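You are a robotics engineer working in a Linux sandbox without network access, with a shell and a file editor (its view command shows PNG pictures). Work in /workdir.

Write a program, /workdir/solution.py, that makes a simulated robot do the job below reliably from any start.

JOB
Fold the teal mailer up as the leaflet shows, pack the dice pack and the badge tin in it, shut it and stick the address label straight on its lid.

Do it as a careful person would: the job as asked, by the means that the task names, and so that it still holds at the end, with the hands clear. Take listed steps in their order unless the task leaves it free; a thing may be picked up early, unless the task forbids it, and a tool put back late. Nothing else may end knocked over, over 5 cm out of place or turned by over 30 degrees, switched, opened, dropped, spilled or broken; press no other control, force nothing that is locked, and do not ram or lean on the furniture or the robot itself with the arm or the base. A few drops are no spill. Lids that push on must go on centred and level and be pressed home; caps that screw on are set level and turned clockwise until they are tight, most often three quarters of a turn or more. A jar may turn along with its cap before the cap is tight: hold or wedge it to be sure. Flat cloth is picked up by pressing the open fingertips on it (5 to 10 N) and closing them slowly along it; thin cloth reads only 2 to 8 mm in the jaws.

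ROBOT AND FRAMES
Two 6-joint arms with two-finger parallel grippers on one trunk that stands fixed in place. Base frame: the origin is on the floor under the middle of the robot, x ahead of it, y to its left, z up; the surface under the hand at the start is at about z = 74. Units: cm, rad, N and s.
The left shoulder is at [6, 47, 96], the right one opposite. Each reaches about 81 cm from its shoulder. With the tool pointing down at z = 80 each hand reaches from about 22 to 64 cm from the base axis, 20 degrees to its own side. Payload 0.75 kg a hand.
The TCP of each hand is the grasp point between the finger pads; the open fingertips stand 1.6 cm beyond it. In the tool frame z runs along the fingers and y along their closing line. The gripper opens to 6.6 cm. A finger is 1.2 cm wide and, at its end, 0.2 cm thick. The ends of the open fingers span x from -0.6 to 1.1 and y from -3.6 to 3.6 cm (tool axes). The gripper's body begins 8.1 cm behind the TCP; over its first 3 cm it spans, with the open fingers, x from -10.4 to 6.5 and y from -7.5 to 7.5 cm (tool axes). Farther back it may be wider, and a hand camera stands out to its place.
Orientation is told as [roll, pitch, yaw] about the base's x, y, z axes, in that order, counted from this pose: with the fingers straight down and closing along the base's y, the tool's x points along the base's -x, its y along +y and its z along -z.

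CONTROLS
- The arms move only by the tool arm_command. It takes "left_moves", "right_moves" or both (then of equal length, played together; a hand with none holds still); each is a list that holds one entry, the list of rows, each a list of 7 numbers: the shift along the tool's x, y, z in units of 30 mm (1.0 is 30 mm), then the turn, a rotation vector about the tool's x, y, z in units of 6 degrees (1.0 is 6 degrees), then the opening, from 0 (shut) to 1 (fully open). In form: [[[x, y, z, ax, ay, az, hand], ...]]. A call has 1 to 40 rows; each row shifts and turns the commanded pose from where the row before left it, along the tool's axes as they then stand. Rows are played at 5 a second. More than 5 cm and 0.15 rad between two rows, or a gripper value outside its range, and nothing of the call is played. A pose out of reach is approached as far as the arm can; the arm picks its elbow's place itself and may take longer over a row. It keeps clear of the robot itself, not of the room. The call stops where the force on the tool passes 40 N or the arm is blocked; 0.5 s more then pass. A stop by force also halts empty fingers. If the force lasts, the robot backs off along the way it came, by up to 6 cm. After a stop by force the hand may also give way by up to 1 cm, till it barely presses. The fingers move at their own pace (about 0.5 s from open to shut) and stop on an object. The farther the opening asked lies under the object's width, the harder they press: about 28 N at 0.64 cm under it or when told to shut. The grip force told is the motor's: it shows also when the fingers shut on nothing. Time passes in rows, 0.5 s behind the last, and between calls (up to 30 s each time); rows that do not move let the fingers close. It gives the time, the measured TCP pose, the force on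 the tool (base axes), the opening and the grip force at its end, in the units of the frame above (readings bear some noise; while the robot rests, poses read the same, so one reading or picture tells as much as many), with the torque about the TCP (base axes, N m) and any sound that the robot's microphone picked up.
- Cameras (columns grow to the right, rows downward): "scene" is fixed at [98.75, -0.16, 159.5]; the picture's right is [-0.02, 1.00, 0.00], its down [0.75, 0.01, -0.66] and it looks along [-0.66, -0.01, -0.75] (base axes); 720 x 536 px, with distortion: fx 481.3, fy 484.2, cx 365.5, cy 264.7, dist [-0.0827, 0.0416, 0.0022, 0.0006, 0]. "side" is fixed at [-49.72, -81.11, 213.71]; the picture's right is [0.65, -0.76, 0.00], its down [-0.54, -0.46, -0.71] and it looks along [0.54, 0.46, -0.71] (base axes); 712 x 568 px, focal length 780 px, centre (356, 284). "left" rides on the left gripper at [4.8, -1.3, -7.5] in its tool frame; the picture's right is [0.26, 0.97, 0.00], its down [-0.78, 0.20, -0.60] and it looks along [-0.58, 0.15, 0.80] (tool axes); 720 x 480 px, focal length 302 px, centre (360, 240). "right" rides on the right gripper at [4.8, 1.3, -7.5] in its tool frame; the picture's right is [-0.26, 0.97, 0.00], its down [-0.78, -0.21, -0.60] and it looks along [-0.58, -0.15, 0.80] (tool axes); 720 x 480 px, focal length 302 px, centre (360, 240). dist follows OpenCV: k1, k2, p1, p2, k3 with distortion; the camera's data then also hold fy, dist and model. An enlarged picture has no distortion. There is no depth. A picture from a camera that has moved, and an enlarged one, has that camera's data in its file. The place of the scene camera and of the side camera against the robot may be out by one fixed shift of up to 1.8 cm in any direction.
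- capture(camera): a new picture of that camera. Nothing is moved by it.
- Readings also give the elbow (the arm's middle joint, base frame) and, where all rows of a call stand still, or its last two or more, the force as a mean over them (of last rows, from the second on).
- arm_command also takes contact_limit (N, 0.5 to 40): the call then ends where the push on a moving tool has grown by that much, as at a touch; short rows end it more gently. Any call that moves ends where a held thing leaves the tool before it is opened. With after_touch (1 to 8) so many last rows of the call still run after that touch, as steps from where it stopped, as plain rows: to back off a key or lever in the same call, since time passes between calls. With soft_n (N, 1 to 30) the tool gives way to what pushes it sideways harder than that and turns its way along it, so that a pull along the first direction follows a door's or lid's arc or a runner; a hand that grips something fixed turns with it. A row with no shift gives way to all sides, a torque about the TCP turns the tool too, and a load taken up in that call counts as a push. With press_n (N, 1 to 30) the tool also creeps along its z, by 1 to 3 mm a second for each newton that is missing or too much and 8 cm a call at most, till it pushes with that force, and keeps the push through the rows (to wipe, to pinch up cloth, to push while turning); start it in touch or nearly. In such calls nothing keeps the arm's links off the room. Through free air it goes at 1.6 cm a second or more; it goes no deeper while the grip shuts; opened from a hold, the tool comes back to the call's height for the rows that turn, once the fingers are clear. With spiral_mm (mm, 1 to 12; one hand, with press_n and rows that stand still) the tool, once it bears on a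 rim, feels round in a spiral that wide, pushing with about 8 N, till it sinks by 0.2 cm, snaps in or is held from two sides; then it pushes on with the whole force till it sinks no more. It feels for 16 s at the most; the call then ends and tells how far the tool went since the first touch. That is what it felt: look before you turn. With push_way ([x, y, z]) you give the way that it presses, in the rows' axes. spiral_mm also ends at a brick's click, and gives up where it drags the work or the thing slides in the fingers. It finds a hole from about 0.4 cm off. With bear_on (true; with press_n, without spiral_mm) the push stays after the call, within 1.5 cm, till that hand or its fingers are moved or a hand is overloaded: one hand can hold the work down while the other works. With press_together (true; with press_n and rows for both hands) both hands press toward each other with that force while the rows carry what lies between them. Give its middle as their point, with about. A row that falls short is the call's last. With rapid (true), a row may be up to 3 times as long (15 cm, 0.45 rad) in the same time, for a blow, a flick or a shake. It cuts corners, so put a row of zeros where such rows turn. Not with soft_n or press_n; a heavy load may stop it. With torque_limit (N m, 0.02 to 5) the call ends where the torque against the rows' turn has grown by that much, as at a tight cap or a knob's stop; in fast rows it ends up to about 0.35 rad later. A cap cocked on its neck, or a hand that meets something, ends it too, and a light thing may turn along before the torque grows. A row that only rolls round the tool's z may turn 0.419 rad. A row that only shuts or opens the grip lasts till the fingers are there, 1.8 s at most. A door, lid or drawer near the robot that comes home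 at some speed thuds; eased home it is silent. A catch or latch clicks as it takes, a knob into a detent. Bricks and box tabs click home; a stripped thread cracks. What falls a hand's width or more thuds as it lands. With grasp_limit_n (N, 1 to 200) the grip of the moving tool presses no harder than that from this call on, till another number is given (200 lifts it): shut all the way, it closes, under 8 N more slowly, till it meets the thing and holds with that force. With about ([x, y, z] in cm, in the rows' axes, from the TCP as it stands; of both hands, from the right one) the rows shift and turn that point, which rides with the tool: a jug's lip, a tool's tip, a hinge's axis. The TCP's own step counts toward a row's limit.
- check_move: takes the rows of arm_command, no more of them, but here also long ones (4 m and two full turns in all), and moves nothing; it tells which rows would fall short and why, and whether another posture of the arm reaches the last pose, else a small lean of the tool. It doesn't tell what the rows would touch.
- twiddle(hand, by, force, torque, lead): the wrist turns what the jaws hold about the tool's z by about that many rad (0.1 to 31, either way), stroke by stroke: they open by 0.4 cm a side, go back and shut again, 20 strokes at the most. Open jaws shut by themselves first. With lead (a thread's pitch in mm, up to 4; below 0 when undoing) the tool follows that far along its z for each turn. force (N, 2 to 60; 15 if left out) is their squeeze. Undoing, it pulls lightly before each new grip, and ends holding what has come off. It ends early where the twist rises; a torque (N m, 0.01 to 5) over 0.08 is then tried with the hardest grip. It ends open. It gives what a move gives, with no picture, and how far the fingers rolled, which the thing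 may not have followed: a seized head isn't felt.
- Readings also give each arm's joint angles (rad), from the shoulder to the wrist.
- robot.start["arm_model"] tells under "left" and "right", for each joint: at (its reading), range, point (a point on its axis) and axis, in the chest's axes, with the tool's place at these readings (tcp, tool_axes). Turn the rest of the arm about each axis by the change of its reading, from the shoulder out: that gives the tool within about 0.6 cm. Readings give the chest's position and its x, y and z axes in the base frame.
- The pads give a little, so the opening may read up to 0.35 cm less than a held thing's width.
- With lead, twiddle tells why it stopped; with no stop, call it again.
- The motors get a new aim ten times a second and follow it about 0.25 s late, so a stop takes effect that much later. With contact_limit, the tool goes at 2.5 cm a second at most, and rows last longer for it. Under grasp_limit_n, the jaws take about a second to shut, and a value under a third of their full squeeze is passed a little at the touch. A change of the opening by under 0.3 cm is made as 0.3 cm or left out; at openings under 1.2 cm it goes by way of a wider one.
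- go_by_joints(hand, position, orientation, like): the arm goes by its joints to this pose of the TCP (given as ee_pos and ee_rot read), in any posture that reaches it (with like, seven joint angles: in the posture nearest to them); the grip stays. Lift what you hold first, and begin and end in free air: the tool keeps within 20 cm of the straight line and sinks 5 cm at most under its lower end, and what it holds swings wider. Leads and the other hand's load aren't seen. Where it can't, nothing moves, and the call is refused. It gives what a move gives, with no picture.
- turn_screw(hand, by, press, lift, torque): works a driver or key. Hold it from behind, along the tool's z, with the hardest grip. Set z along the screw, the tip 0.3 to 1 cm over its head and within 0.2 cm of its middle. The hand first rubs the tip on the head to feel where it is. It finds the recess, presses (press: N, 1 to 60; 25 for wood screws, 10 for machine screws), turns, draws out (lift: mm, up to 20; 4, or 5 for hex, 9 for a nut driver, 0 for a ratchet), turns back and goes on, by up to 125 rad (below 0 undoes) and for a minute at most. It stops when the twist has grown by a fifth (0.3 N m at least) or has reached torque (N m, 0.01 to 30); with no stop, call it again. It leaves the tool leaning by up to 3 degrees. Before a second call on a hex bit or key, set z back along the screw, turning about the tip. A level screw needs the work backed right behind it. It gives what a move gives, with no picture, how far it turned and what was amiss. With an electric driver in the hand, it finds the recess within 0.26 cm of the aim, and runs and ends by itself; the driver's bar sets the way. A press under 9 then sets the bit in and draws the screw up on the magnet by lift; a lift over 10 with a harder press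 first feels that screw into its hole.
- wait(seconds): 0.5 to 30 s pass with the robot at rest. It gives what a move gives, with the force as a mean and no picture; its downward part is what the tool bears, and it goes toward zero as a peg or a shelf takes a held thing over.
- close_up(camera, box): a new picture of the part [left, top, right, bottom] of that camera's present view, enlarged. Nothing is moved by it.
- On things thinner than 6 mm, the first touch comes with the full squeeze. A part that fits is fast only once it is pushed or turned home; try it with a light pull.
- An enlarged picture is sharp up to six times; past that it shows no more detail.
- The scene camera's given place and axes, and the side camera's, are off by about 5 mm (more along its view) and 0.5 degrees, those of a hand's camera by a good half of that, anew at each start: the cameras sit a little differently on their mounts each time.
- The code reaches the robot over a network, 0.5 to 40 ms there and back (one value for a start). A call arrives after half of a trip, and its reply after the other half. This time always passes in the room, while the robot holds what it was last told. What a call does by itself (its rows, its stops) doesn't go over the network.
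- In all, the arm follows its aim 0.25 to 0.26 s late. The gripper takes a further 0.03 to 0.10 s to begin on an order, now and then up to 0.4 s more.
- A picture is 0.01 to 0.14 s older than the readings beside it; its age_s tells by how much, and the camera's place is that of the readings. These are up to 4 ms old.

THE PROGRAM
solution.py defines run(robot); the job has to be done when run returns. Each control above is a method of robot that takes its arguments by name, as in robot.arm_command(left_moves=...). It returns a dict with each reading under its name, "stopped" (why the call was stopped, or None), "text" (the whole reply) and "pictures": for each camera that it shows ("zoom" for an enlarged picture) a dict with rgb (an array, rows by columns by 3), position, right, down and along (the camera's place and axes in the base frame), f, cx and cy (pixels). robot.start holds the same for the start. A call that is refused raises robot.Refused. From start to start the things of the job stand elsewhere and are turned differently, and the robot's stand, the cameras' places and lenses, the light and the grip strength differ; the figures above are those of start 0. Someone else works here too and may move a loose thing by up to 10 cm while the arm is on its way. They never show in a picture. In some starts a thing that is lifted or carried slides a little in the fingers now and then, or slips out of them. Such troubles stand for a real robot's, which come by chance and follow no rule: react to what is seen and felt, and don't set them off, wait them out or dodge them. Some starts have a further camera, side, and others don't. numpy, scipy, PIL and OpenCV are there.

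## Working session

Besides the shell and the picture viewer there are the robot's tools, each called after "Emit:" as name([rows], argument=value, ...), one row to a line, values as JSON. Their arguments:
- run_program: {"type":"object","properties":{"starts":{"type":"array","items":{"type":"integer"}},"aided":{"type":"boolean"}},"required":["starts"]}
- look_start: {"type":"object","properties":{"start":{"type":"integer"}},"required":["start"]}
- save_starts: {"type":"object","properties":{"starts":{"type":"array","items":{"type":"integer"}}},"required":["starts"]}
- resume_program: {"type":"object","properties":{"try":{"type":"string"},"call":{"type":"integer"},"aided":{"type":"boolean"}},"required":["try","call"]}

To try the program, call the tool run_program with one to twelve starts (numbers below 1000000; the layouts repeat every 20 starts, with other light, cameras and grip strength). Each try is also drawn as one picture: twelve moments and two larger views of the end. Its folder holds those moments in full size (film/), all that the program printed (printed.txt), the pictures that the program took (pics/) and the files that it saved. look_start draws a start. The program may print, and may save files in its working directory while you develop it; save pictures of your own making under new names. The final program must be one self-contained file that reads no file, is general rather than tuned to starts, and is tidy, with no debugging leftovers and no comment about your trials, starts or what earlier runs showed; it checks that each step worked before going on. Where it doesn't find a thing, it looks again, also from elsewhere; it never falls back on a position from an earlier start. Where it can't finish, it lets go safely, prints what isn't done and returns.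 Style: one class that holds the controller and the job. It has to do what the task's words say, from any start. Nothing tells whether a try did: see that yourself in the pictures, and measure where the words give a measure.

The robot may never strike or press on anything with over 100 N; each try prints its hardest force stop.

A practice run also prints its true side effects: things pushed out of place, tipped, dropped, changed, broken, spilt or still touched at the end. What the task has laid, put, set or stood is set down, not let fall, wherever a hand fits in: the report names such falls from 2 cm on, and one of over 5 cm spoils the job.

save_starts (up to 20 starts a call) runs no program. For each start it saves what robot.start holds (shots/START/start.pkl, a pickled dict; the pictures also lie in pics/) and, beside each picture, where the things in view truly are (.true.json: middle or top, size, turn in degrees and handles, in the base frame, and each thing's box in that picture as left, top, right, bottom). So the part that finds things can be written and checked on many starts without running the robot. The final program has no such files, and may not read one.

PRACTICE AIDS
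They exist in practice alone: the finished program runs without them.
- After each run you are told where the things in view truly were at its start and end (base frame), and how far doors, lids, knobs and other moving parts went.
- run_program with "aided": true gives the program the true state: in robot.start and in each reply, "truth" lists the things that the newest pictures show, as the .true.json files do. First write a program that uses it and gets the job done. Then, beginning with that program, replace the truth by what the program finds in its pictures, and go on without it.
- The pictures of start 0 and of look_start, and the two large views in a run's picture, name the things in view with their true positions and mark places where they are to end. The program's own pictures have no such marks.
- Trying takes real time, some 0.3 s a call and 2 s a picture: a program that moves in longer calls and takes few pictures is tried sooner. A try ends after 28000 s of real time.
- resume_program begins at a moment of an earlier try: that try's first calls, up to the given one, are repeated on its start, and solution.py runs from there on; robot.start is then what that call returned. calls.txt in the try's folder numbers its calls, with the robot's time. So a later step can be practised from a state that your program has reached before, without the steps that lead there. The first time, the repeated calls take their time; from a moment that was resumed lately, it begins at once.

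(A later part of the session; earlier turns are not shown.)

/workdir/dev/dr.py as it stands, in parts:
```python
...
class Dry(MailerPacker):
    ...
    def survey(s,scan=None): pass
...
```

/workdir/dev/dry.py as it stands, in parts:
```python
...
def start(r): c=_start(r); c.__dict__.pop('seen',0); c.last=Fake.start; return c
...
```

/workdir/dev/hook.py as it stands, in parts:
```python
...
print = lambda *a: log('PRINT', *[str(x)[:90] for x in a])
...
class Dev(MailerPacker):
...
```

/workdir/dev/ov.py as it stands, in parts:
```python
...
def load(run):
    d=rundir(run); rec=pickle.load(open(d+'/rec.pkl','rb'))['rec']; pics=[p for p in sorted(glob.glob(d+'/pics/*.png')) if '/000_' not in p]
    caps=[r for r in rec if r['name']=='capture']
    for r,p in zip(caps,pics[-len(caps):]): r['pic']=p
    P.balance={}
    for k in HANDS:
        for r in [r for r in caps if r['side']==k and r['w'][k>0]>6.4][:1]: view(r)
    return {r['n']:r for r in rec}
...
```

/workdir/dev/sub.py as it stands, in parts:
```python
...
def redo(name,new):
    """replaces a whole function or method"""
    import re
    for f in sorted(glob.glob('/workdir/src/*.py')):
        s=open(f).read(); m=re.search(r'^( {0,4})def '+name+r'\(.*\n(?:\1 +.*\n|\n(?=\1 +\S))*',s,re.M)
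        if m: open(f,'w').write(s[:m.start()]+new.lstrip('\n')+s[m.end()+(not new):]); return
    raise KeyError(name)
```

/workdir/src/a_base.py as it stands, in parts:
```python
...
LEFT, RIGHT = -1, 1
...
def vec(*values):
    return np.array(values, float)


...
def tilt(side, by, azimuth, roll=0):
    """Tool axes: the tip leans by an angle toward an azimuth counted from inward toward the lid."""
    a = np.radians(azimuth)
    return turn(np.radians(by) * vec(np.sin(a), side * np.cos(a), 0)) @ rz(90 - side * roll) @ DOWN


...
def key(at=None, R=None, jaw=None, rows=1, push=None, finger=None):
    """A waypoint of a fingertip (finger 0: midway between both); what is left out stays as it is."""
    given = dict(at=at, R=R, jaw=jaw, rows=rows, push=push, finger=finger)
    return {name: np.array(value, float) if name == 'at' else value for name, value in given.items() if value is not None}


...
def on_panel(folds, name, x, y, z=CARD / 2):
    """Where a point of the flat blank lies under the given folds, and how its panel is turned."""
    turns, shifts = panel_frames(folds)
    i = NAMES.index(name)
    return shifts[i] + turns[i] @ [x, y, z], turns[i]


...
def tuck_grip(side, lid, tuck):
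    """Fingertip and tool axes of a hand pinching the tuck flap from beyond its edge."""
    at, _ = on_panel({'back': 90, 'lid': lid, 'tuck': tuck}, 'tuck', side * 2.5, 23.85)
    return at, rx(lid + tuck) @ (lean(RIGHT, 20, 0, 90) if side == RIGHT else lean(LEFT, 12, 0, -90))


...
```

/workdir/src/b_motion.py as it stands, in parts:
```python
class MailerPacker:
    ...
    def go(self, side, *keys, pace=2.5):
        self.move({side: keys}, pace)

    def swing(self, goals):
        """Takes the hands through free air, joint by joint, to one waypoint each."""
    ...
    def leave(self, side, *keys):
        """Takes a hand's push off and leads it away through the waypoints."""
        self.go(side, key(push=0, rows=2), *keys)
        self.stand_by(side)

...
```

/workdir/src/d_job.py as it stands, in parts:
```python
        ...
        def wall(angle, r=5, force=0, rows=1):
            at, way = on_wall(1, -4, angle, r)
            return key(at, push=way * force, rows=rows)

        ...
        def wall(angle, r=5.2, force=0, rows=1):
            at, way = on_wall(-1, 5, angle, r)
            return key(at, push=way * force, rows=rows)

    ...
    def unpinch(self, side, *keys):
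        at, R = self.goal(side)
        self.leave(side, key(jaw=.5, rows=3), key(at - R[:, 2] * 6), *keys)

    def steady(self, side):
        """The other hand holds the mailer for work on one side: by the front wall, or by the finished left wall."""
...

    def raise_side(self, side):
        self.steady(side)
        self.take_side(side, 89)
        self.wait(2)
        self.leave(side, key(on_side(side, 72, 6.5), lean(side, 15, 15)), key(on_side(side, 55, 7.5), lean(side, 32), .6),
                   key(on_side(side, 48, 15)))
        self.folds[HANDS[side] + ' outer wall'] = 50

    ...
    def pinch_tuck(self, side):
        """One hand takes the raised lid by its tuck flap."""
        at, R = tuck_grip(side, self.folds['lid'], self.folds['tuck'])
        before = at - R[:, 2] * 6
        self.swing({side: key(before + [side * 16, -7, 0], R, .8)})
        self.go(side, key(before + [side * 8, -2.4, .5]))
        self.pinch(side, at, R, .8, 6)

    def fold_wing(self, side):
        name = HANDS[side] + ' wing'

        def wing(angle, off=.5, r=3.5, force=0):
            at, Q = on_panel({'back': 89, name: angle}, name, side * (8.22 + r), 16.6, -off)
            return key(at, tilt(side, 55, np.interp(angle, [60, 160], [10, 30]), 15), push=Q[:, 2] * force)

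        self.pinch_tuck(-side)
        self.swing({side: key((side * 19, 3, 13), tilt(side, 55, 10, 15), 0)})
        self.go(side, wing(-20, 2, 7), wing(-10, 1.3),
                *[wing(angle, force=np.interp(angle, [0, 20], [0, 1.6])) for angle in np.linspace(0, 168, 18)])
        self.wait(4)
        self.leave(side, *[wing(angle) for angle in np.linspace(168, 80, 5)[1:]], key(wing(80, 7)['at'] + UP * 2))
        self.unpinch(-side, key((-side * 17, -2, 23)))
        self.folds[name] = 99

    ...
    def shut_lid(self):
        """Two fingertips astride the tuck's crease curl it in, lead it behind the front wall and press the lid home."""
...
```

Emit:
resume_program(try="086_start43", call=146, aided=true)

```text
start 43: the program ran to its end; ended at 661 s after 109 calls; force stops 0; side effects: none; picture: runs/088_start43/film.png
truly, at the start (base frame, cm): teal mailer middle [28.5, 1.1, 74.1], turned -72.0 degrees; dice pack middle [57.3, 46.5, 74.9], turned -69.0 degrees; teal mailer inside top [28.9, 1.2, 74.3], turned -72.0 degrees; badge tin middle [42.8, 43.5, 74.8], turned -7.0 degrees; address label middle [38.6, -39.0, 81.5], turned -59.0 degrees; teal mailer left lid wing middle [41.0, 16.1, 74.1], turned to 0.0 degrees (shut 90.0, open 0.0); teal mailer right outer wall middle [32.4, -10.6, 74.1], turned to -0.0 degrees (shut 90.0, open 0.0); teal mailer front wall middle [20.6, -1.5, 74.1], turned to 0.0 degrees (shut 90.0, open 0.0); teal mailer right front ear middle [24.3, -12.3, 74.1], turned to -0.0 degrees (shut 90.0, open 0.0); teal mailer right wall top middle [33.4, -13.7, 74.1], turned to 0.0 degrees (shut 90.0, open 0.0); lead plug middle [41.4, 58.6, 74.7], turned -90.0 degrees; teal mailer back wall middle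 [36.5, 3.7, 74.1], turned to -0.0 degrees (shut 90.0, open 0.0); teal mailer right back ear middle [39.9, -7.1, 74.1], turned to 0.0 degrees (shut 90.0, open 0.0); teal mailer left back ear middle [32.8, 14.5, 74.1], turned to 0.0 degrees (shut 90.0, open 0.0); teal mailer right inner wall middle [34.4, -16.8, 74.1], turned to 0.0 degrees (shut 90.0, open 0.0); teal mailer left inner wall middle [22.6, 19.0, 74.1], turned to 0.0 degrees (shut 90.0, open 0.0)
truly, at the end (base frame, cm): teal mailer middle [37.7, 10.0, 74.1], turned -89.0 degrees; dice pack middle [57.3, 46.5, 74.9], turned -69.0 degrees; teal mailer inside top [38.1, 10.1, 74.3], turned -89.0 degrees; badge tin middle [42.8, 43.5, 74.8], turned -7.0 degrees; address label middle [38.6, -39.0, 81.5], turned -59.0 degrees; teal mailer left lid wing middle [42.3, 20.5, 85.3], turned to 2.3 degrees (shut 90.0, open 0.0); teal mailer tuck flap middle [41.7, 10.1, 93.0], turned to 0.1 degrees (shut 90.0, open 0.0); teal mailer left wall top middle [37.5, 19.1, 80.0], turned to 91.0 degrees (shut 90.0, open 0.0); teal mailer lid middle [42.6, 10.2, 85.3], turned to 7.8 degrees (shut 90.0, open 0.0); teal mailer left front ear middle [34.4, 19.0, 77.0], turned to 89.5 degrees (shut 90.0, open 0.0); teal mailer left outer wall middle [37.5, 19.4, 77.1], turned to 89.5 degrees (shut 90.0, open 0.0); teal mailer left inner wall middle [37.5, 18.7, 77.1], turned to 88.3 degrees (shut 90.0, open 0.0); teal mailer left back ear middle [40.6, 19.1, 77.0], turned to 89.5 degrees (shut 90.0, open 0.0); label feeder middle [42.8, -36.5, 77.7], turned -59.0 degrees; teal mailer front wall middle [32.3, 9.9, 77.1], turned to 89.7 degrees (shut 90.0, open 0.0); teal mailer right inner wall middle [38.2, -7.1, 79.5],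 turned to 1.3 degrees (shut 90.0, open 0.0)
truly, parts that move: teal mailer left lid wing turns from 90 (shut) to 0 (open) degrees: 0 at the start, 0 to 2.6 on the way, 2.3 at the end; teal mailer right outer wall turns from 90 (shut) to 0 (open) degrees: -0 at the start, -0 to 59.7 on the way, 33.8 at the end; teal mailer front wall turns from 90 (shut) to 0 (open) degrees: 0 at the start, 0 to 92.9 on the way, 89.7 at the end; teal mailer right front ear turns from 90 (shut) to 0 (open) degrees: -0 at the start, -30.2 to 166.8 on the way, 95.1 at the end; teal mailer right wall top turns from 90 (shut) to 0 (open) degrees: 0 at the start, 0 to 11.7 on the way, 1.2 at the end; teal mailer back wall turns from 90 (shut) to 0 (open) degrees: -0 at the start, -0 to 88.8 on the way, 88.8 at the end; teal mailer right back ear turns from 90 (shut) to 0 (open) degrees: 0 at the start, -35.7 to 144.7 on the way, 82.6 at the end; teal mailer left back ear turns from 90 (shut) to 0 (open) degrees: 0 at the start, -35.7 to 150.6 on the way, 89.5 at the end
```

```bash
cd /workdir; dev/l | cut -c1-150 | sed -n 1,60p;  dev/rd . 150 162 L | cut -c1-120
```

```text
/workdir/runs/088_start43
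== 5 folding the left ears @146 t=372 cpu=0
151 fold_ears_in [0.0 -0.2 -0.4] 238 96 4 | l 13/9 lbe -41/-36
162 fold_ears [0.1 -0.4 0.1] 250 90 7 | bw 79/81 lfe 85/88 lbe 85/85
== 6 raising the left wall @162 t=417 cpu=5
169 pry_side [0.1 -0.3 -0.6] 250 94 7 | low 11/12
176 leave [0.1 -0.2 -0.1] 269 93 6 | low 49/48 lwt 0/5
184 leave [0.1 -0.4 -0.9] 294 94 7 | low 45/48 lwt 46/40
== 7 locking the left wall @184 t=470 cpu=8
189 CLICK roll_side<lock_side<_run_code
196 leave [0.1 -0.1 -0.4] 263 88 5 | bw 84/88 low 89/90 lwt 94/93 liw 94/86
== 8 folding the right ears @198 t=526 cpu=11
203 fold_ears_in [0.0 0.3 0.1] 239 89 10 | l 8/8 lbe 90/90
214 fold_ears [0.1 0.3 -0.4] 285 95 11 | rfe 90/95 rbe 80/82
== 9 raising the right wall @214 t=570 cpu=15
221 pry_side [0.1 0.2 -0.5] 276 97 9 | row 11/11
228 leave [0.0 0.3 -0.5] 273 96 11 | bw 89/89 row 32/58
235 leave [0.0 0.2 -0.4] 276 97 11 | rfe 96/95 row 33/58
242 leave [0 0.1 -0.4] 265 94 11 | row 34/58
249 leave [0.0 0.1 -0.7] 268 96 11 | row 35/58
PRINT Not done: raising the right wall locking the right wall (the card does not stay as it sho
END 255 t 661.2
152 swing 388 | L w0.00 F 2 -1 3 @ -19.0 -5.8 8.0 e 0.0 0.2 0.0
153 fold_ear 393 | L w0.00 F 2 0 3 @ -6.2 -3.5 1.5 e 0.2 0.0 0.0
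154 wait 397 | L w0.00 F 0 -0 2 @ -6.2 -3.5 1.5 e 0.1 -0.0 -0.0
155 fold_ear 399 | L w0.00 F 7 -5 -8 @ -15.6 -3.6 4.9 e 0.2 0.3 0.0
156 swing 400 | L w0.00 F -10 2 3 @ -19.2 6.3 7.9 e -0.2 0.0 -0.1
157 fold_ear 406 | L w0.00 F -9 7 5 @ -6.5 3.8 1.5 e -0.2 0.2 -0.1
158 wait 409 | L w0.00 F -6 7 5 @ -6.4 3.9 1.6 e -0.1 0.3 -0.0
159 fold_ear 412 | L w0.00 F 9 -4 -8 @ -15.7 4.2 5.2 e 0.1 0.2 0.1
160 swing 417 | L w6.59 F 10 -5 -3 @ -15.0 -6.8 16.0 e 0.1 0.1 -0.0
```

```bash
cd /workdir; python3 - <<'E'
import sys; sys.path.insert(0,'dev'); from sub import *
sub('''    def raise_side(self, side):
        self.steady(side)
''','''    def raise_side(self, side):
        self.steady(side)
        if side == RIGHT and (self.folds['lid'] > 3 or self.folds['right outer wall'] > 25):
            self.straighten_lid()
''')
sub('''    def fold_wing(self, side):
''','''    def straighten_lid(self):
        """Bends a lid back that leans forward, where its wing would be in the way of the rising side wall."""
        self.pinch_tuck(RIGHT)
        self.go(RIGHT, key(*tuck_grip(RIGHT, -9, 0), rows=8), key(rows=8), key(*tuck_grip(RIGHT, 0, 0), rows=4))
        self.unpinch(RIGHT, key((19, -3, 24)))
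        self.folds['lid'] = 0

    def fold_wing(self, side):
''')
E
LID=10 BACK=88 python3 dev/dr.py all 1.2 9;  PEEK=raise_back,3,side dev/mk 3 3 086_start43; python3 -c "
import pickle;print([k for k in pickle.load(open('/workdir/shots/3/start.pkl','rb'))['pictures']])"; ls runs/086_start43/pics | head -5
```

```text
0 straighten_lid<raise_side:1186 20 r.fing/tuck=0.3@0 rq2room=0.00 relbow=0.52
0 leave<unpinch:562 15 rq2room=0.00 relbow=0.52
0 take_side<raise_side:1121 26 r.big/tuck=0.4@24
0 leave<raise_side:562 14 r.big/tuck=0.4@2
0 crease_side<insist:1142 22 r.big/tuck=0.4@12 r.big/lid=0.4@20 r.rail/front=0.5@21 hands=1.2@21
0 leave<crease_side:562 14 r.rail/front=0.5@0 r.big/lid=0.4@0 r.big/tuck=0.5@4 hands=1.2@0 r.big/rw=1.1@4
10 take_side<raise_side:1121 26 r.rail/feeder=0.5@2 r.big/tuck=0.4@24
rows 352
086_start43 call 54
['scene', 'right', 'left', 'side']
000_left.json
000_left.png
000_right.json
000_right.png
000_scene.json
```

```bash
cd /workdir; python3 - <<'E'
import sys; sys.path.insert(0,'dev'); from sub import *
redo('straighten_lid','''    def straighten_lid(self):
        """Pushes a lid back that leans forward, where its wing would be in the way of the rising side wall."""
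        at = on_panel({'back': 90, 'lid': -8}, 'tuck', 6, 23.3, .8)[0]
        self.swing({RIGHT: key(at + [6, -8, 0], tilt(RIGHT, 55, 18, 15), 0)})
        self.go(RIGHT, key(at + [0, -6, 0]), key(at, push=vec(0, 1.5, 0), rows=12), key(rows=8))
        self.leave(RIGHT, key(at + [0, -4, 0], rows=4), key(at + [6, -8, 0]))
        self.folds['lid'] = 0
''')
E
LID=10 BACK=88 python3 dev/dr.py all 1.2 9;  PEEK=raise_back,3,side dev/mk 3 3 086_start43
```

```text
0 straighten_lid<raise_side:1187 23 r.fing/tuck=0.3@10
0 leave<straighten_lid:562 9 r.fing/tuck=0.4@4
0 take_side<raise_side:1121 26 r.big/tuck=0.4@24
0 leave<raise_side:562 14 r.big/tuck=0.4@2
0 crease_side<insist:1142 22 r.big/tuck=0.4@12 r.big/lid=0.4@20 r.rail/front=0.5@21 hands=1.2@21
0 leave<crease_side:562 14 r.rail/front=0.5@0 r.big/lid=0.4@0 r.big/tuck=0.5@4 hands=1.2@0 r.big/rw=1.1@4
10 take_side<raise_side:1121 26 r.rail/feeder=0.5@2 r.big/tuck=0.4@24
rows 283
086_start43 call 54
```

Emit:
resume_program(try="086_start43", call=54, aided=true)

```text
start 43: the program ran to its end; ended at 280 s after 130 calls; force stops 0; side effects: none; picture: runs/089_start43/film.png
truly, at the start (base frame, cm): teal mailer middle [28.5, 1.1, 74.1], turned -72.0 degrees; dice pack middle [57.3, 46.5, 74.9], turned -69.0 degrees; teal mailer inside top [28.9, 1.2, 74.3], turned -72.0 degrees; badge tin middle [42.8, 43.5, 74.8], turned -7.0 degrees; address label middle [38.6, -39.0, 81.5], turned -59.0 degrees; teal mailer left lid wing middle [41.0, 16.1, 74.1], turned to 0.0 degrees (shut 90.0, open 0.0); teal mailer right outer wall middle [32.4, -10.6, 74.1], turned to -0.0 degrees (shut 90.0, open 0.0); teal mailer front wall middle [20.6, -1.5, 74.1], turned to 0.0 degrees (shut 90.0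, open 0.0); teal mailer right front ear middle [24.3, -12.3, 74.1], turned to -0.0 degrees (shut 90.0, open 0.0); teal mailer right wall top middle [33.4, -13.7, 74.1], turned to 0.0 degrees (shut 90.0, open 0.0); lead plug middle [41.4, 58.6, 74.7], turned -90.0 degrees; teal mailer back wall middle [36.5, 3.7, 74.1], turned to -0.0 degrees (shut 90.0, open 0.0); teal mailer right back ear middle [39.9, -7.1, 74.1], turned to 0.0 degrees (shut 90.0, open 0.0); teal mailer left back ear middle [32.8, 14.5, 74.1], turned to 0.0 degrees (shut 90.0, open 0.0); teal mailer right inner wall middle [34.4, -16.8, 74.1], turned to 0.0 degrees (shut 90.0, open 0.0); teal mailer left inner wall middle [22.6, 19.0, 74.1], turned to 0.0 degrees (shut 90.0, open 0.0)
truly, at the end (base frame, cm): teal mailer middle [34.4, 2.1, 74.2], turned -89.0 degrees; dice pack middle [57.3, 46.5, 74.9], turned -69.0 degrees; teal mailer inside top [34.8, 2.1, 74.3], turned -89.0 degrees; badge tin middle [42.8, 43.5, 74.8], turned -7.0 degrees; address label middle [38.6, -39.0, 81.5], turned -59.0 degrees; teal mailer left lid wing middle [37.6, 12.5, 85.1], turned to 2.5 degrees (shut 90.0, open 0.0); teal mailer right lid wing middle [38.0, -8.2, 85.1], turned to 0.3 degrees (shut 90.0, open 0.0); teal mailer tuck flap middle [35.8, 2.2, 92.6], turned to 0.1 degrees (shut 90.0, open 0.0); teal mailer left inner wall middle [34.1, 20.9, 74.2], turned to 0.4 degrees (shut 90.0, open 0.0); label feeder middle [42.8, -36.5, 77.7], turned -59.0 degrees; teal mailer left wall top middle [34.1, 17.7, 74.2], turned to -0.4 degrees (shut 90.0, open 0.0); teal mailer right inner wall middle [34.7, -16.7, 74.1], turned to 0.2 degrees (shut 90.0, open 0.0); teal mailer left back ear middle [40.7,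 13.1, 77.1], turned to -36.9 degrees (shut 90.0, open 0.0); teal mailer left outer wall middle [34.2, 14.4, 74.2], turned to 0.1 degrees (shut 90.0, open 0.0); teal mailer lid middle [37.8, 2.2, 85.1], turned to 8.9 degrees (shut 90.0, open 0.0); teal mailer right wall top middle [34.7, -13.5, 74.2], turned to -0.2 degrees (shut 90.0, open 0.0)
truly, parts that move: teal mailer left lid wing turns from 90 (shut) to 0 (open) degrees: 0 at the start, -20.8 to 49 on the way, 2.5 at the end; teal mailer right outer wall turns from 90 (shut) to 0 (open) degrees: -0 at the start, -2.6 to 0.6 on the way, 0 at the end; teal mailer front wall turns from 90 (shut) to 0 (open) degrees: 0 at the start, 0 to 1 on the way, 0.9 at the end; teal mailer right front ear turns from 90 (shut) to 0 (open) degrees: -0 at the start, -0 to 1.3 on the way, 1.3 at the end; teal mailer right wall top turns from 90 (shut) to 0 (open) degrees: 0 at the start, -0.6 to 1 on the way, -0.2 at the end; teal mailer back wall turns from 90 (shut) to 0 (open) degrees: -0 at the start, -0.1 to 161.8 on the way, 96.1 at the end; teal mailer right back ear turns from 90 (shut) to 0 (open) degrees: 0 at the start, -75.2 to 0.2 on the way, -36.9 at the end; teal mailer left back ear turns from 90 (shut) to 0 (open) degrees: 0 at the start, -75.2 to 0.1 on the way, -36.9 at the end
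```

```bash
cd /workdir; dev/l | cut -c1-150 | sed -n 1,60p
```

```text
/workdir/runs/089_start43
== 3 folding the back wall @54 t=112 cpu=0
58 L [-14.0 17.6 0.7] [0.1 0.0 -0.1] 4.61 [-13 8 4] 
60 L [-13.3 17.5 0.0] [0.3 -0.1 0] 4.64 [-11 9 6] 
62 L [-13.3 17.6 0] [-0.1 0.0 -0.1] 4.77 [-14 19 6] 
64 L [-13.2 17.6 0] [0.0 0.0 0] 4.74 [-6 14 14] 
66 L [-13.1 17.7 0.8] [0.1 0.1 -0.1] 4.77 [3 8 -8] llw=10 
68 L [-11.5 17.7 3.7] [0.5 0.1 0.4] 4.67 [0 7 -3] llw=49 
70 L [-13.7 17.8 3.5] [-0.1 0.2 0.2] 4.61 [17 -9 -5] llw=21 
72 L [-14.6 17.7 5.2] [0.0 0.1 0.2] 4.61 [15 -8 -6] 
75 L [-14.8 19.3 1.1] [0 0.1 0.1] 2.59 [-15 4 6] 
77 L [-13.8 19.1 0.6] [0.1 0.2 0.2] 2.59 [6 -1 0] 
79 L [-12.2 18.3 0.6] [0.1 0.1 0.2] 2.59 [15 -5 -9] 
81 L [-11.4 18.0 1.3] [-0.1 0.1 0.0] 2.62 [-1 0 -8] llw=28 
83 L [-11.0 18.2 1.9] [-0.3 0.2 -0.2] 2.14 [5 -1 -5] llw=37 
85 L [-10.9 18.1 2.0] [-0.2 0.1 -0.1] 0.64 [4 -1 2] llw=39 
87 L [-10.7 18.1 2.3] [-0.1 0.1 0] 0.19 [6 -2 3] 
89 L [-10.7 18.1 2.3] [-0.1 0.1 0] 0.19 [5 -1 2] 
91 R [4.3 16.1 0.3] [0.3 0.1 0] 0.00 [-15 -12 11] 
93 R [3.8 16.0 1.6] [-0.2 0.0 0.3] 0.00 [16 14 -9] 
95 R [6.6 14.8 6.3] [-0.1 0.1 0.3] 0.00 [16 12 -6] 
97 R [7.9 14.3 7.8] [-0.1 0.3 0.4] 0.00 [16 11 -5] 
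101 L [-10.9 17.7 4.3] [0.0 0.3 -0.2] 0.19 [17 -6 -13] llw=33 bw=10 
103 L [-11.3 16.4 6.6] [-0.2 0.3 -0.3] 0.19 [16 -5 -13] llw=25 bw=22 
105 L [-11.5 14.8 8.8] [-0.2 0.5 -0.3] 0.19 [13 -5 -14] llw=18 bw=36 
107 L [-11.6 12.6 10.7] [-0.3 0.6 -0.2] 0.19 [12 -3 -11] llw=10 bw=50 l=5 
109 L [-11.6 9.7 12.2] [-0.2 0.7 0.0] 0.19 [12 -3 -9] bw=66 
111 L [-11.6 9.6 12.3] [-0.2 0.6 0.0] 0.19 [12 -4 -11] 
113 L [-11.6 10.3 11.9] [-0.3 0.4 0.1] 0.19 [-6 3 4] bw=63 
115 L [-11.7 12.1 11.1] [-0.3 0.5 0] 0.19 [-7 2 4] bw=55 
117 R [3.8 -3.5 0.7] [-0.2 0.1 0.4] 0.00 [-2 -3 6] bw=53 
119 R [3.8 -3.7 3.5] [-0.2 -0.1 0.2] 0.00 [6 9 -9] bw=49 l=4 
121 R [8.0 -5.5 7.6] [0 0.1 0.2] 0.00 [7 9 -8] 
125 L [-11.5 9.1 12.3] [-0.1 0.5 -0.1] 0.19 [11 -3 -10] row=-1 l=6 
127 L [-11.4 5.8 12.9] [0 0.5 0.1] 0.19 [10 -3 -10] 
129 L [-11.5 2.9 12.7] [-0.1 0.9 0.4] 0.19 [3 1 9] l=12 
131 L [-11.4 0.0 11.9] [0 1.0 0.8] 0.19 [1 5 11] 
133 L [-11.4 -2.0 10.7] [0 0.8 1.0] 0.22 [1 7 14] 
136 L [-11.4 0.0 12.0] [0 0.5 0.8] 0.19 [-4 4 1] llw=5 
138 L [-11.5 2.7 12.8] [-0.1 0.7 0.7] 0.19 [-7 6 11] llw=-6 
140 L [-11.3 4.9 13.0] [-0.1 0.5 0.4] 0.19 [-7 4 7] llw=-17 l=11 
142 L [-11.3 7.3 12.8] [-0.1 0.3 0.2] 0.19 [-8 3 5] llw=-21 l=8 
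144 L [-11.3 7.9 12.8] [0.0 0.4 0.3] 0.19 [11 -3 -9] llw=-9 
146 L [-11.4 8.0 12.7] [0 0.4 0.2] 0.19 [10 -4 -8] llw=-4 
150 R [17.8 0 0.3] [0 0 0] 0.00 [-3 -1 2] 
152 R [17.7 0.0 3.4] [-0.1 0.0 0.1] 0.00 [2 1 -10] 
154 R [21.7 -1.8 7.5] [-0.1 0.2 0.2] 0.00 [8 8 -7] 
158 raise_back [0 -0.1 0.0] 344 93 2 | bw 61/50 l 4/8 lbe -2/0 rbe -3/0
165 drag [0.2 0 -0.6] 351 90 3 | bw 58/50 l 2/8 lbe -1/0 rbe -2/0
178 set_back [0.1 0 -0.4] 461 93 4 | bw 97/96 l 8/12 lbe -40/-37 rbe -42/-37
PRINT The mailer is folded packed shut and labelled.
END 184 t 280.2
```

```bash
cd /workdir; dev/mk 9 14 088_start43
```

```text
088_start43 call 214
```

Emit:
resume_program(try="088_start43", call=214, aided=true)

```text
start 43: the program ran to its end; ended at 1360 s after 282 calls; force stops 0; side effects: none; picture: runs/090_start43/film.png
truly, at the start (base frame, cm): teal mailer middle [28.5, 1.1, 74.1], turned -72.0 degrees; dice pack middle [57.3, 46.5, 74.9], turned -69.0 degrees; teal mailer inside top [28.9, 1.2, 74.3], turned -72.0 degrees; badge tin middle [42.8, 43.5, 74.8], turned -7.0 degrees; address label middle [38.6, -39.0, 81.5], turned -59.0 degrees; teal mailer left lid wing middle [41.0, 16.1, 74.1], turned to 0.0 degrees (shut 90.0, open 0.0); teal mailer right outer wall middle [32.4, -10.6, 74.1], turned to -0.0 degrees (shut 90.0, open 0.0); teal mailer front wall middle [20.6, -1.5, 74.1], turned to 0.0 degrees (shut 90.0, open 0.0); teal mailer right front ear middle [24.3, -12.3, 74.1], turned to -0.0 degrees (shut 90.0, open 0.0); teal mailer right wall top middle [33.4, -13.7, 74.1], turned to 0.0 degrees (shut 90.0, open 0.0); lead plug middle [41.4, 58.6, 74.7], turned -90.0 degrees; teal mailer back wall middle [36.5, 3.7, 74.1], turned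 to -0.0 degrees (shut 90.0, open 0.0); teal mailer right back ear middle [39.9, -7.1, 74.1], turned to 0.0 degrees (shut 90.0, open 0.0); teal mailer left back ear middle [32.8, 14.5, 74.1], turned to 0.0 degrees (shut 90.0, open 0.0); teal mailer right inner wall middle [34.4, -16.8, 74.1], turned to 0.0 degrees (shut 90.0, open 0.0); teal mailer left inner wall middle [22.6, 19.0, 74.1], turned to 0.0 degrees (shut 90.0, open 0.0)
truly, at the end (base frame, cm): teal mailer middle [50.4, -0.7, 74.1], turned -115.0 degrees; dice pack middle [50.4, 4.0, 75.2], turned -21.0 degrees; badge tin middle [47.0, -3.6, 75.1], turned -108.0 degrees; address label middle [47.4, -4.3, 84.8], turned -119.0 degrees; label feeder middle [42.8, -36.5, 77.7], turned -59.0 degrees; teal mailer right lid wing middle [46.8, -7.7, 81.4], turned to 100.0 degrees (shut 90.0, open 0.0); teal mailer right wall top middle [46.5, -8.8, 80.0], turned to 92.9 degrees (shut 90.0, open 0.0); teal mailer tuck flap middle [45.2, 1.8, 85.3], turned to 53.6 degrees (shut 90.0, open 0.0); teal mailer right front ear middle [43.8, -7.6, 76.9], turned to 89.5 degrees (shut 90.0, open 0.0); teal mailer right outer wall middle [46.4, -9.1, 77.1], turned to 89.5 degrees (shut 90.0, open 0.0); teal mailer right inner wall middle [46.7, -8.5, 77.1], turned to 86.4 degrees (shut 90.0, open 0.0); teal mailer left lid wing middle [53.5, 6.5, 81.4], turned to 99.4 degrees (shut 90.0, open 0.0); teal mailer left front ear middle [51.5, 8.7, 76.9], turned to 89.5 degrees (shut 90.0, open 0.0); teal mailer left wall top middle [54.2, 7.5, 80.0], turned to 92.3 degrees (shut 90.0, open 0.0); teal mailer lid middle [51.3, -1.1, 83.1], turned to 53.8 degrees (shut 90.0, open 0.0); teal mailer front wall middle [45.5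, 1.6, 77.1], turned to 90.7 degrees (shut 90.0, open 0.0)
truly, parts that move: teal mailer left lid wing turns from 90 (shut) to 0 (open) degrees: 0 at the start, 0 to 172 on the way, 99.4 at the end; teal mailer right outer wall turns from 90 (shut) to 0 (open) degrees: -0 at the start, -0 to 90.5 on the way, 89.5 at the end; teal mailer front wall turns from 90 (shut) to 0 (open) degrees: 0 at the start, 0 to 92.9 on the way, 90.7 at the end; teal mailer right front ear turns from 90 (shut) to 0 (open) degrees: -0 at the start, -30.2 to 166.8 on the way, 89.5 at the end; teal mailer right wall top turns from 90 (shut) to 0 (open) degrees: 0 at the start, 0 to 98.9 on the way, 92.9 at the end; teal mailer back wall turns from 90 (shut) to 0 (open) degrees: -0 at the start, -0 to 91.3 on the way, 91.1 at the end; teal mailer right back ear turns from 90 (shut) to 0 (open) degrees: 0 at the start, -35.7 to 144.7 on the way, 89.5 at the end; teal mailer left back ear turns from 90 (shut) to 0 (open) degrees: 0 at the start, -35.7 to 150.6 on the way, 89.5 at the end
```

```bash
cd /workdir; dev/l | cut -c1-150 | sed -n 1,60p
```

```text
/workdir/runs/090_start43
== 9 raising the right wall @214 t=570 cpu=0
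221 pry_side [0.0 0.3 -0.4] 272 95 10 | row 11/11
232 leave [0.1 0.1 -0.3] 279 91 10 | l 0/-2 rfe 96/95 rbe 84/90 row 49/90
235 fold_side [0.0 0.1 -0.9] 187 94 7 |
243 leave [0.1 0.2 0.1] 276 95 10 | rbe 82/85 row 46/49 rwt 46/42
== 10 locking the right wall @243 t=635 cpu=4
250 CLICK roll_side<lock_side<_run_code
257 leave [0.0 0.1 -0.4] 249 92 9 | rfe 94/90 row 91/90 rwt 77/94 riw 110/85
== 11 packing @259 t=694 cpu=7
261   tin met 0.80 [0.6 -0.1 0.0]
264   tin met 0.99 [0.3 0.0 0.0]
272   tin met 0.95 [-0.1 0.1 0.0]
276 look_inside [0.2 0.0 -0.5] 418 90 12 | bw 89/89 rbe 90/90 rwt 90/94 riw 90/85
278   pack met 0.93 [0.4 -0.1 -0.3]
281   pack met 0.99 [0.3 -0.1 -0.4]
290   pack met 0.96 [-0.3 -0.1 -0.4]
294 look_inside [0.2 0.1 -0.5] 389 83 21 |
== 12 folding the wings @294 t=776 cpu=9
306 leave [0.3 0 0.0] 441 90 17 | l 2/-0 llw 100/100
318 leave [0.2 0.0 0] 437 88 23 | l 0/1 rlw 103/100
== 13 shutting the lid @318 t=852 cpu=13
332 crease_tuck [0.1 0.1 -0.7] 409 84 22 | l -3/-1 tf 56/45
346 leave [0.1 -0.2 -0.7] 396 91 10 | l 54/54 tf 50/53 llw 105/100
360 leave [0.3 -0.2 0.3] 349 90 10 | l 50/54 tf 63/64 rlw 108/100
374 leave [0.4 -0.3 -0.4] 408 90 8 | bw 94/91 l 51/54 tf 49/54 llw 100/100
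388 leave [0.3 -0.2 -0.6] 408 93 8 | l 49/54 tf 54/54 rlw 116/100
402 leave [0.3 -0.2 0] 381 74 32 | l 89/54 tf 89/54
== 14 sticking the label on @402 t=1192 cpu=42
404   label met 0.67 [0.1 0.2 -0.1]
406   label met 0.86 [0.0 0.1 0]
PRINT Trying again: the left hand cannot reach [ 0.6 -1.1 23.7]
422 stick_label [0.1 -0.3 -0.4] 343 66 37 |
424   label met 0.34 [8.2 -36.7 28.4]
426   label met 0.38 [19.9 -35.0 18.8]
428   label met 0.32 [17.1 -36.9 28.9]
430   label met 0.39 [4.9 -67.0 -26.4]
432   label met 0.23 [5.1 -100.0 43.7]
434   label met 0.40 [13.0 -11.0 28.2]
436   label met 0.37 [27.1 -29.7 -53.5]
438   label met 0.19 [25.1 -33.4 48.5]
440   label met 0.34 [-30.0 -74.6 48.9]
442   label met 0.39 [-13.5 -75.2 29.5]
444   label met 0.41 [-20.9 -85.4 35.0]
446   label met 0.44 [21.2 -102.1 35.4]
PRINT Trying again: the address label is not to be seen
457 stick_label [0.2 -0.2 -0.5] 364 67 37 |
459   label met 0.52 [-11.9 -39.0 28.3]
461   label met 0.48 [21.5 1.5 27.4]
463   label met 0.31 [0.2 -20.8 17.6]
465   label met 0.41 [11.1 -39.6 28.8]
467   label met 0.29 [14.6 -37.6 -62.1]
469   label met 0.39 [2.2 -3.0 6.3]
471   label met 0.48 [1.5 0.9 -20.0]
473   label met 0.38 [0.9 0.8 -13.4]
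475   label met 0.35 [19.7 -133.6 -33.8]
477   label met 0.39 [-13.6 -76.7 28.5]
479   label met 0.37 [3.7 -132.9 59.8]
PRINT Trying again: the address label is not to be seen
490 stick_label [0.1 -0.2 -0.5] 362 67 32 |
```

```bash
cd /workdir; dev/rd . 333 360 | cut -c1-160; python3 - <<'E'
import pickle
for d in ('090_start43',):
    r=pickle.load(open(f'/workdir/runs/{d}/rec.pkl','rb'))['rec']
    for x in r:
        if 'after' in x and 318<=x['n']<=402: print(x['n'],x['after'][0].round(2),x['T']['teal mailer']['centre'],x['T']['teal mailer']['yaw'])
E
```

```text
333 swing 904 | L w6.59 F -2 0 2 @ -18.9 -4.4 22.2 e -0.1 -0.1 0.2 | R w0.00 F 3 2 4 @ 15.0 -4.3 12.0 e 0.0 0.2 0.0
334 press_strip 908 | L w6.59 F -2 0 2 @ -18.9 -4.4 22.2 e -0.1 -0.1 0.2 | R w0.00 F -5 -6 17 @ 7.6 -3.8 6.4 e 0.0 0.0 0.0
335 swing 915 | L w6.59 F -4 9 -1 @ -14.4 -3.0 23.6 e 0.1 0.0 0.2 | R w0.00 F -4 -5 18 @ 7.5 -3.8 6.4 e -0.1 0.0 0.1
336 shut_lid 922 | L w4.99 F -17 16 4 @ -2.5 1.8 15.5 e 0.0 0.1 0.4 | R w0.00 F -3 -5 17 @ 7.5 -3.7 6.4 e -0.1 0.1 0.1
337 shut_lid 926 | L w3.14 F 5 -10 6 @ -2.2 -0.8 12.3 e 0.3 -0.6 0.7 | R w0.00 F -2 -4 16 @ 7.5 -3.7 6.4 e -0.1 0.1 0.1
338 release_str 928 | L w3.10 F 4 -8 1 @ -2.2 -0.5 12.2 e 0.3 -0.3 0.6 | R w0.00 F 6 5 -12 @ 13.0 -4.4 8.8 e -0.0 0.1 -0.2
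339 shut_lid 932 | L w3.20 F 1 -4 12 @ -2.5 -1.5 9.4 e 0.0 1.1 1.2 | R w0.00 F 4 5 -10 @ 13.0 -4.4 8.9 e -0.0 0.1 -0.1
340 shut_lid 939 | L w2.98 F -8 10 13 @ -2.5 -2.4 6.5 e 0.0 -0.0 0.6 | R w0.00 F 4 3 -8 @ 13.0 -4.5 9.0 e -0.0 0.0 0.0
341 wait 946 | L w2.94 F -6 6 14 @ -2.4 -2.4 6.5 e 0.1 -0.0 0.6 | R w0.00 F 2 2 -6 @ 13.0 -4.5 9.1 e -0.0 0.0 0.1
342 swing 949 | L w2.94 F -5 6 14 @ -2.4 -2.4 6.5 e 0.1 -0.0 0.6 | R w6.59 F 0 0 -8 @ 19.0 -3.9 21.8 e -0.1 -0.1 -0.2
343 leave 951 | L w3.04 F 10 -13 -2 @ -4.0 -4.1 14.4 e -0.0 -0.1 0.4 | R w6.59 F 1 0 -7 @ 19.0 -3.8 21.9 e -0.1 -0.0 -0.1
344 swing 955 | L w6.59 F 10 -3 -3 @ -18.8 -4.1 22.2 e 0.2 0.1 0.2 | R w6.59 F 2 1 -6 @ 18.9 -3.7 22.0 e -0.1 0.0 -0.0
347 swing 961 | L w6.59 F 7 -2 -2 @ -18.6 -4.2 22.2 e 0.0 0.1 0.2 | R w0.00 F 3 1 4 @ 15.0 -4.4 12.0 e 0.0 0.1 -0.0
348 press_strip 965 | L w6.59 F 7 -2 -3 @ -18.6 -4.3 22.1 e 0.0 0.1 0.1 | R w0.00 F -5 -6 16 @ 7.5 -3.9 6.4 e -0.1 -0.1 0.0
349 swing 972 | L w6.59 F -2 9 1 @ -14.3 -12.7 16.7 e 0.2 -0.1 0.1 | R w0.00 F -2 -4 16 @ 7.5 -3.9 6.3 e -0.1 -0.1 -0.1
350 shut_lid 978 | L w4.99 F -11 12 0 @ -2.4 -4.1 10.5 e 0.1 -0.9 -0.2 | R w0.00 F -1 -2 15 @ 7.5 -3.8 6.3 e -0.1 -0.0 -0.0
351 shut_lid 979 | L w4.99 F -9 13 2 @ -2.4 -4.1 10.4 e 0.1 -0.9 -0.3 | R w0.00 F -2 -2 15 @ 7.5 -3.8 6.3 e -0.1 -0.0 -0.0
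352 release_str 981 | L w4.99 F -6 8 1 @ -2.5 -3.7 10.5 e -0.0 -0.5 -0.3 | R w0.00 F 7 5 -11 @ 13.1 -4.4 8.9 e 0.1 0.1 -0.1
353 shut_lid 988 | L w3.14 F 2 -2 3 @ -3.0 -1.8 8.2 e -0.5 0.8 0.0 | R w0.00 F 4 4 -10 @ 13.1 -4.5 8.9 e 0.1 -0.0 -0.1
354 shut_lid 995 | L w3.10 F -10 11 3 @ -2.6 -2.7 5.4 e -0.1 -0.4 -0.5 | R w0.00 F 2 4 -8 @ 13.2 -4.5 9.0 e 0.2 -0.0 0.0
355 wait 1001 | L w3.10 F -7 7 4 @ -2.6 -2.7 5.5 e -0.1 -0.3 -0.5 | R w0.00 F 2 1 -6 @ 13.1 -4.5 9.1 e 0.1 -0.0 0.1
356 swing 1005 | L w3.10 F -6 6 4 @ -2.6 -2.7 5.5 e -0.1 -0.3 -0.5 | R w6.59 F -1 -1 -8 @ 19.0 -4.4 21.8 e 0.1 0.1 -0.2
357 leave 1007 | L w3.14 F 10 -12 -2 @ -3.8 -3.9 14.2 e 0.2 0.1 0.2 | R w6.59 F 2 1 -6 @ 19.0 -4.3 21.9 e 0.1 0.1 -0.1
358 swing 1011 | L w6.59 F 10 -2 -3 @ -19.0 -3.5 22.1 e 0.1 0.1 0.1 | R w6.59 F 2 2 -6 @ 19.0 -4.3 22.0 e 0.1 0.1 -0.0
318 [37.76  2.03 -1.57] [37.2, 2.0, 74.1] -90.0
332 [37.81  2.15 -1.58] [37.4, 2.1, 74.1] -90.0
346 [38.59  2.65 -1.55] [38.1, 2.9, 74.1] -88.0
360 [42.61  2.15 -1.67] [42.0, 2.4, 74.1] -96.0
374 [45.46  1.22 -1.79] [44.7, 1.5, 74.1] -102.0
388 [47.95  0.25 -1.91] [47.3, 0.5, 74.1] -109.0
402 [50.22 -0.97 -2.04] [49.6, -0.8, 74.1] -117.0
```

```bash
cd /workdir; cat > dev/x9.py <<'EOF'

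_play = Dev.play
def _shut(s):
    s.shut_lid(); s.survey({'lid': (-10, 94), 'tuck': (-20, 110)})
Dev.shut = _shut
Dev.label_truth = lambda s, a=0: (np.round(s.T['teal mailer']['centre'], 1).tolist(), s.T['teal mailer']['yaw'])
EOF
X=x9 PEEK=shut_lid,4,side dev/mk 13 13 090_start43 s332
```

```text
090_start43 call 332
```

Emit:
resume_program(try="090_start43", call=332, aided=true)

```text
start 43: the program ran to its end; ended at 986 s after 77 calls; force stops 0; side effects: none; picture: runs/091_start43/film.png
truly, at the start (base frame, cm): teal mailer middle [28.5, 1.1, 74.1], turned -72.0 degrees; dice pack middle [57.3, 46.5, 74.9], turned -69.0 degrees; teal mailer inside top [28.9, 1.2, 74.3], turned -72.0 degrees; badge tin middle [42.8, 43.5, 74.8], turned -7.0 degrees; address label middle [38.6, -39.0, 81.5], turned -59.0 degrees; teal mailer left lid wing middle [41.0, 16.1, 74.1], turned to 0.0 degrees (shut 90.0, open 0.0); teal mailer right outer wall middle [32.4, -10.6, 74.1], turned to -0.0 degrees (shut 90.0, open 0.0); teal mailer front wall middle [20.6, -1.5, 74.1], turned to 0.0 degrees (shut 90.0, open 0.0); teal mailer right front ear middle [24.3, -12.3, 74.1], turned to -0.0 degrees (shut 90.0, open 0.0); teal mailer right wall top middle [33.4, -13.7, 74.1], turned to 0.0 degrees (shut 90.0, open 0.0); lead plug middle [41.4, 58.6, 74.7], turned -90.0 degrees; teal mailer back wall middle [36.5, 3.7, 74.1], turned to -0.0 degrees (shut 90.0, open 0.0); teal mailer right back ear middle [39.9, -7.1, 74.1], turned to 0.0 degrees (shut 90.0, open 0.0); teal mailer left back ear middle [32.8, 14.5, 74.1], turned to 0.0 degrees (shut 90.0, open 0.0); teal mailer right inner wall middle [34.4, -16.8, 74.1], turned to 0.0 degrees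 (shut 90.0, open 0.0); teal mailer left inner wall middle [22.6, 19.0, 74.1], turned to 0.0 degrees (shut 90.0, open 0.0)
truly, at the end (base frame, cm): address label middle [38.6, -39.0, 81.5], turned -59.0 degrees; teal mailer left wall top middle [38.9, 12.0, 80.0], turned to 92.8 degrees (shut 90.0, open 0.0); label feeder middle [42.8, -36.5, 77.7], turned -59.0 degrees; teal mailer left outer wall middle [38.9, 12.4, 77.1], turned to 89.5 degrees (shut 90.0, open 0.0); teal mailer left lid wing middle [39.0, 10.9, 77.7], turned to 99.6 degrees (shut 90.0, open 0.0); teal mailer left inner wall middle [38.9, 11.7, 77.1], turned to 86.5 degrees (shut 90.0, open 0.0); teal mailer right wall top middle [39.6, -6.0, 80.0], turned to 93.2 degrees (shut 90.0, open 0.0); teal mailer right outer wall middle [39.6, -6.3, 77.1], turned to 89.5 degrees (shut 90.0, open 0.0); teal mailer lid middle [39.3, 3.0, 79.8], turned to 91.5 degrees (shut 90.0, open 0.0); teal mailer right inner wall middle [39.5, -5.6, 77.1], turned to 86.1 degrees (shut 90.0, open 0.0); teal mailer right lid wing middle [39.6, -4.8, 77.7], turned to 100.1 degrees (shut 90.0, open 0.0); teal mailer front wall middle [33.8, 2.8, 77.1], turned to 89.3 degrees (shut 90.0, open 0.0); teal mailer tuck flap middle [34.1, 2.8, 77.0], turned to 88.1 degrees (shut 90.0, open 0.0); teal mailer back wall middle [44.6, 3.2, 77.1], turned to 91.0 degrees (shut 90.0, open 0.0); lead plug middle [41.4, 58.6, 74.7], turned -90.0 degrees; motor lead middle [29.1, 62.2, 74.3]
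truly, parts that move: teal mailer left lid wing turns from 90 (shut) to 0 (open) degrees: 0 at the start, 0 to 172 on the way, 99.6 at the end; teal mailer right outer wall turns from 90 (shut) to 0 (open) degrees: -0 at the start, -0 to 90.5 on the way, 89.5 at the end; teal mailer front wall turns from 90 (shut) to 0 (open) degrees: 0 at the start, 0 to 90.8 on the way, 89.3 at the end; teal mailer right front ear turns from 90 (shut) to 0 (open) degrees: -0 at the start, -0 to 95.3 on the way, 89.5 at the end; teal mailer right wall top turns from 90 (shut) to 0 (open) degrees: 0 at the start, 0 to 98.9 on the way, 93.2 at the end; teal mailer back wall turns from 90 (shut) to 0 (open) degrees: -0 at the start, -0 to 91 on the way, 91 at the end; teal mailer right back ear turns from 90 (shut) to 0 (open) degrees: 0 at the start, 0 to 90.2 on the way, 90 at the end; teal mailer left back ear turns from 90 (shut) to 0 (open) degrees: 0 at the start, 0 to 89.7 on the way, 89.5 at the end
```

```bash
cd /workdir; dev/l | cut -c1-150 | sed -n 1,60p
```

```text
/workdir/runs/091_start43
== 13 shutting the lid @332 t=898 cpu=0
336 L [-4.8 -1.4 23.7] [0.1 0 0.3] 6.59 [-4 11 -3] ([37.3 2.3 74.1] -91.0)
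338 L [-2.4 -0.4 21.9] [0 0.2 0.3] 6.59 [-8 13 -4] ([37.3 2.3 74.1] -91.0)
340 L [-2.6 3.2 22.3] [-0.2 0.1 0.1] 6.59 [-15 17 -6] ([37.3 2.3 74.1] -91.0)
342 L [-2.6 4.0 21.7] [-0.1 0.1 0.3] 6.59 [-15 15 -6] ([37.3 2.3 74.1] -91.0)
344 L [-2.5 3.2 18.5] [0.0 -0.1 0.4] 6.59 [8 -8 5] tf=51 ([37.3 2.3 74.1] -91.0)
346 L [-2.6 2.4 17.4] [-0.1 0.1 0.3] 6.59 [-11 10 1] l=3 tf=70 ([37.3 2.3 74.1] -91.0)
348 L [-2.7 2.0 16.3] [-0.2 0.2 0.3] 5.98 [-16 15 2] l=4 tf=92 ([37.3 2.3 74.1] -91.0)
350 L [-2.6 1.8 15.5] [-0.1 0.2 0.4] 5.02 [-15 14 2] l=6 tf=110 ([37.3 2.3 74.1] -91.0)
352 L [-2.6 1.8 15.5] [-0.1 0.2 0.4] 5.02 [-14 14 4] ([37.3 2.3 74.1] -91.0)
354 L [-2.3 2.2 14.3] [0.2 -0.3 0.8] 3.17 [16 -16 6] l=11 tf=116 ([37.3 2.3 74.1] -91.0)
356 STOP row 2 (left hand): the held thing left the tool; the commanded p shut_lid<_shut<_run_code
359 L [-2.2 1.1 13.6] [0.3 -0.4 0.7] 3.26 [11 -13 5] l=18 ([37.4 2.3 74.1] -91.0)
361 L [-2.2 -0.1 12.9] [0.3 -0.6 0.6] 3.26 [7 -10 6] l=26 ([37.4 2.3 74.1] -91.0)
363 L [-2.2 -0.7 12.3] [0.3 -0.5 0.7] 3.26 [5 -12 5] l=33 ([37.4 2.3 74.1] -91.0)
365 R [7.8 -3.9 7.1] [-0.1 0.0 0.1] 0.00 [5 6 -13] ([37.6 2.3 74.1] -91.0)
367 R [12.8 -4.3 9.1] [-0.2 0.2 0.1] 0.00 [6 5 -10] ([37.6 2.3 74.1] -91.0)
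369 L [-2.2 -1.1 11.3] [0.3 -0.2 0.6] 3.14 [7 -12 1] l=43 ([38.1 2.4 74.1] -90.0)
371 STOP row 4 (left hand): the held thing left the tool; the commanded p shut_lid<_shut<_run_code
374 L [-2.6 -1.3 10.2] [-0.1 0.3 0.5] 2.94 [4 -9 2] l=55 tf=106 ([39.3 2.6 74.1] -90.0)
376 L [-2.5 -1.5 9.4] [0.0 0.6 0.7] 3.04 [-3 0 12] l=60 ([39.6 2.6 74.1] -89.0)
378 L [-2.9 -1.9 8.1] [-0.4 0.7 0] 3.07 [0 -2 6] l=69 ([39.8 3.0 74.1] -89.0)
380 L [-2.9 -1.9 8.1] [-0.4 0.7 0] 3.07 [0 -1 5] ([39.8 3.0 74.1] -89.0)
382 L [-2.8 -1.3 8.9] [-0.2 0.4 0.2] 3.07 [0 2 -7] l=71 ([39.6 3.0 74.1] -89.0)
384 L [-2.5 -1.8 8.3] [0 0.2 0.1] 3.07 [-6 13 3] l=76 tf=101 ([39.3 2.9 74.1] -88.0)
386 L [-2.6 -2.0 7.7] [-0.1 0.2 0.1] 3.07 [-5 11 2] l=79 tf=99 ([39.3 2.9 74.2] -88.0)
388 L [-2.6 -2.1 7.3] [-0.1 0.1 0.1] 3.07 [-7 11 2] l=82 tf=97 ([39.3 2.9 74.2] -88.0)
390 L [-2.6 -2.2 6.6] [-0.1 0.1 0.0] 3.07 [-8 10 3] l=86 tf=94 ([39.3 3.0 74.1] -88.0)
392 L [-2.6 -2.3 6.1] [-0.1 0.0 -0.1] 3.07 [-8 10 4] l=89 tf=90 ([39.3 3.0 74.1] -88.0)
394 L [-2.7 -2.4 5.7] [-0.2 -0.1 -0.3] 3.04 [-10 12 6] l=91 tf=88 ([39.2 3.0 74.1] -88.0)
396 L [-2.6 -2.4 5.8] [-0.1 0 -0.1] 3.01 [-10 12 8] ([39.2 3.0 74.1] -88.0)
403 leave [0.1 -0.2 -0.3] 462 93 6 | l 84/92 tf 89/88
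PRINT The mailer is folded packed shut and labelled.
END 409 t 986.4
```

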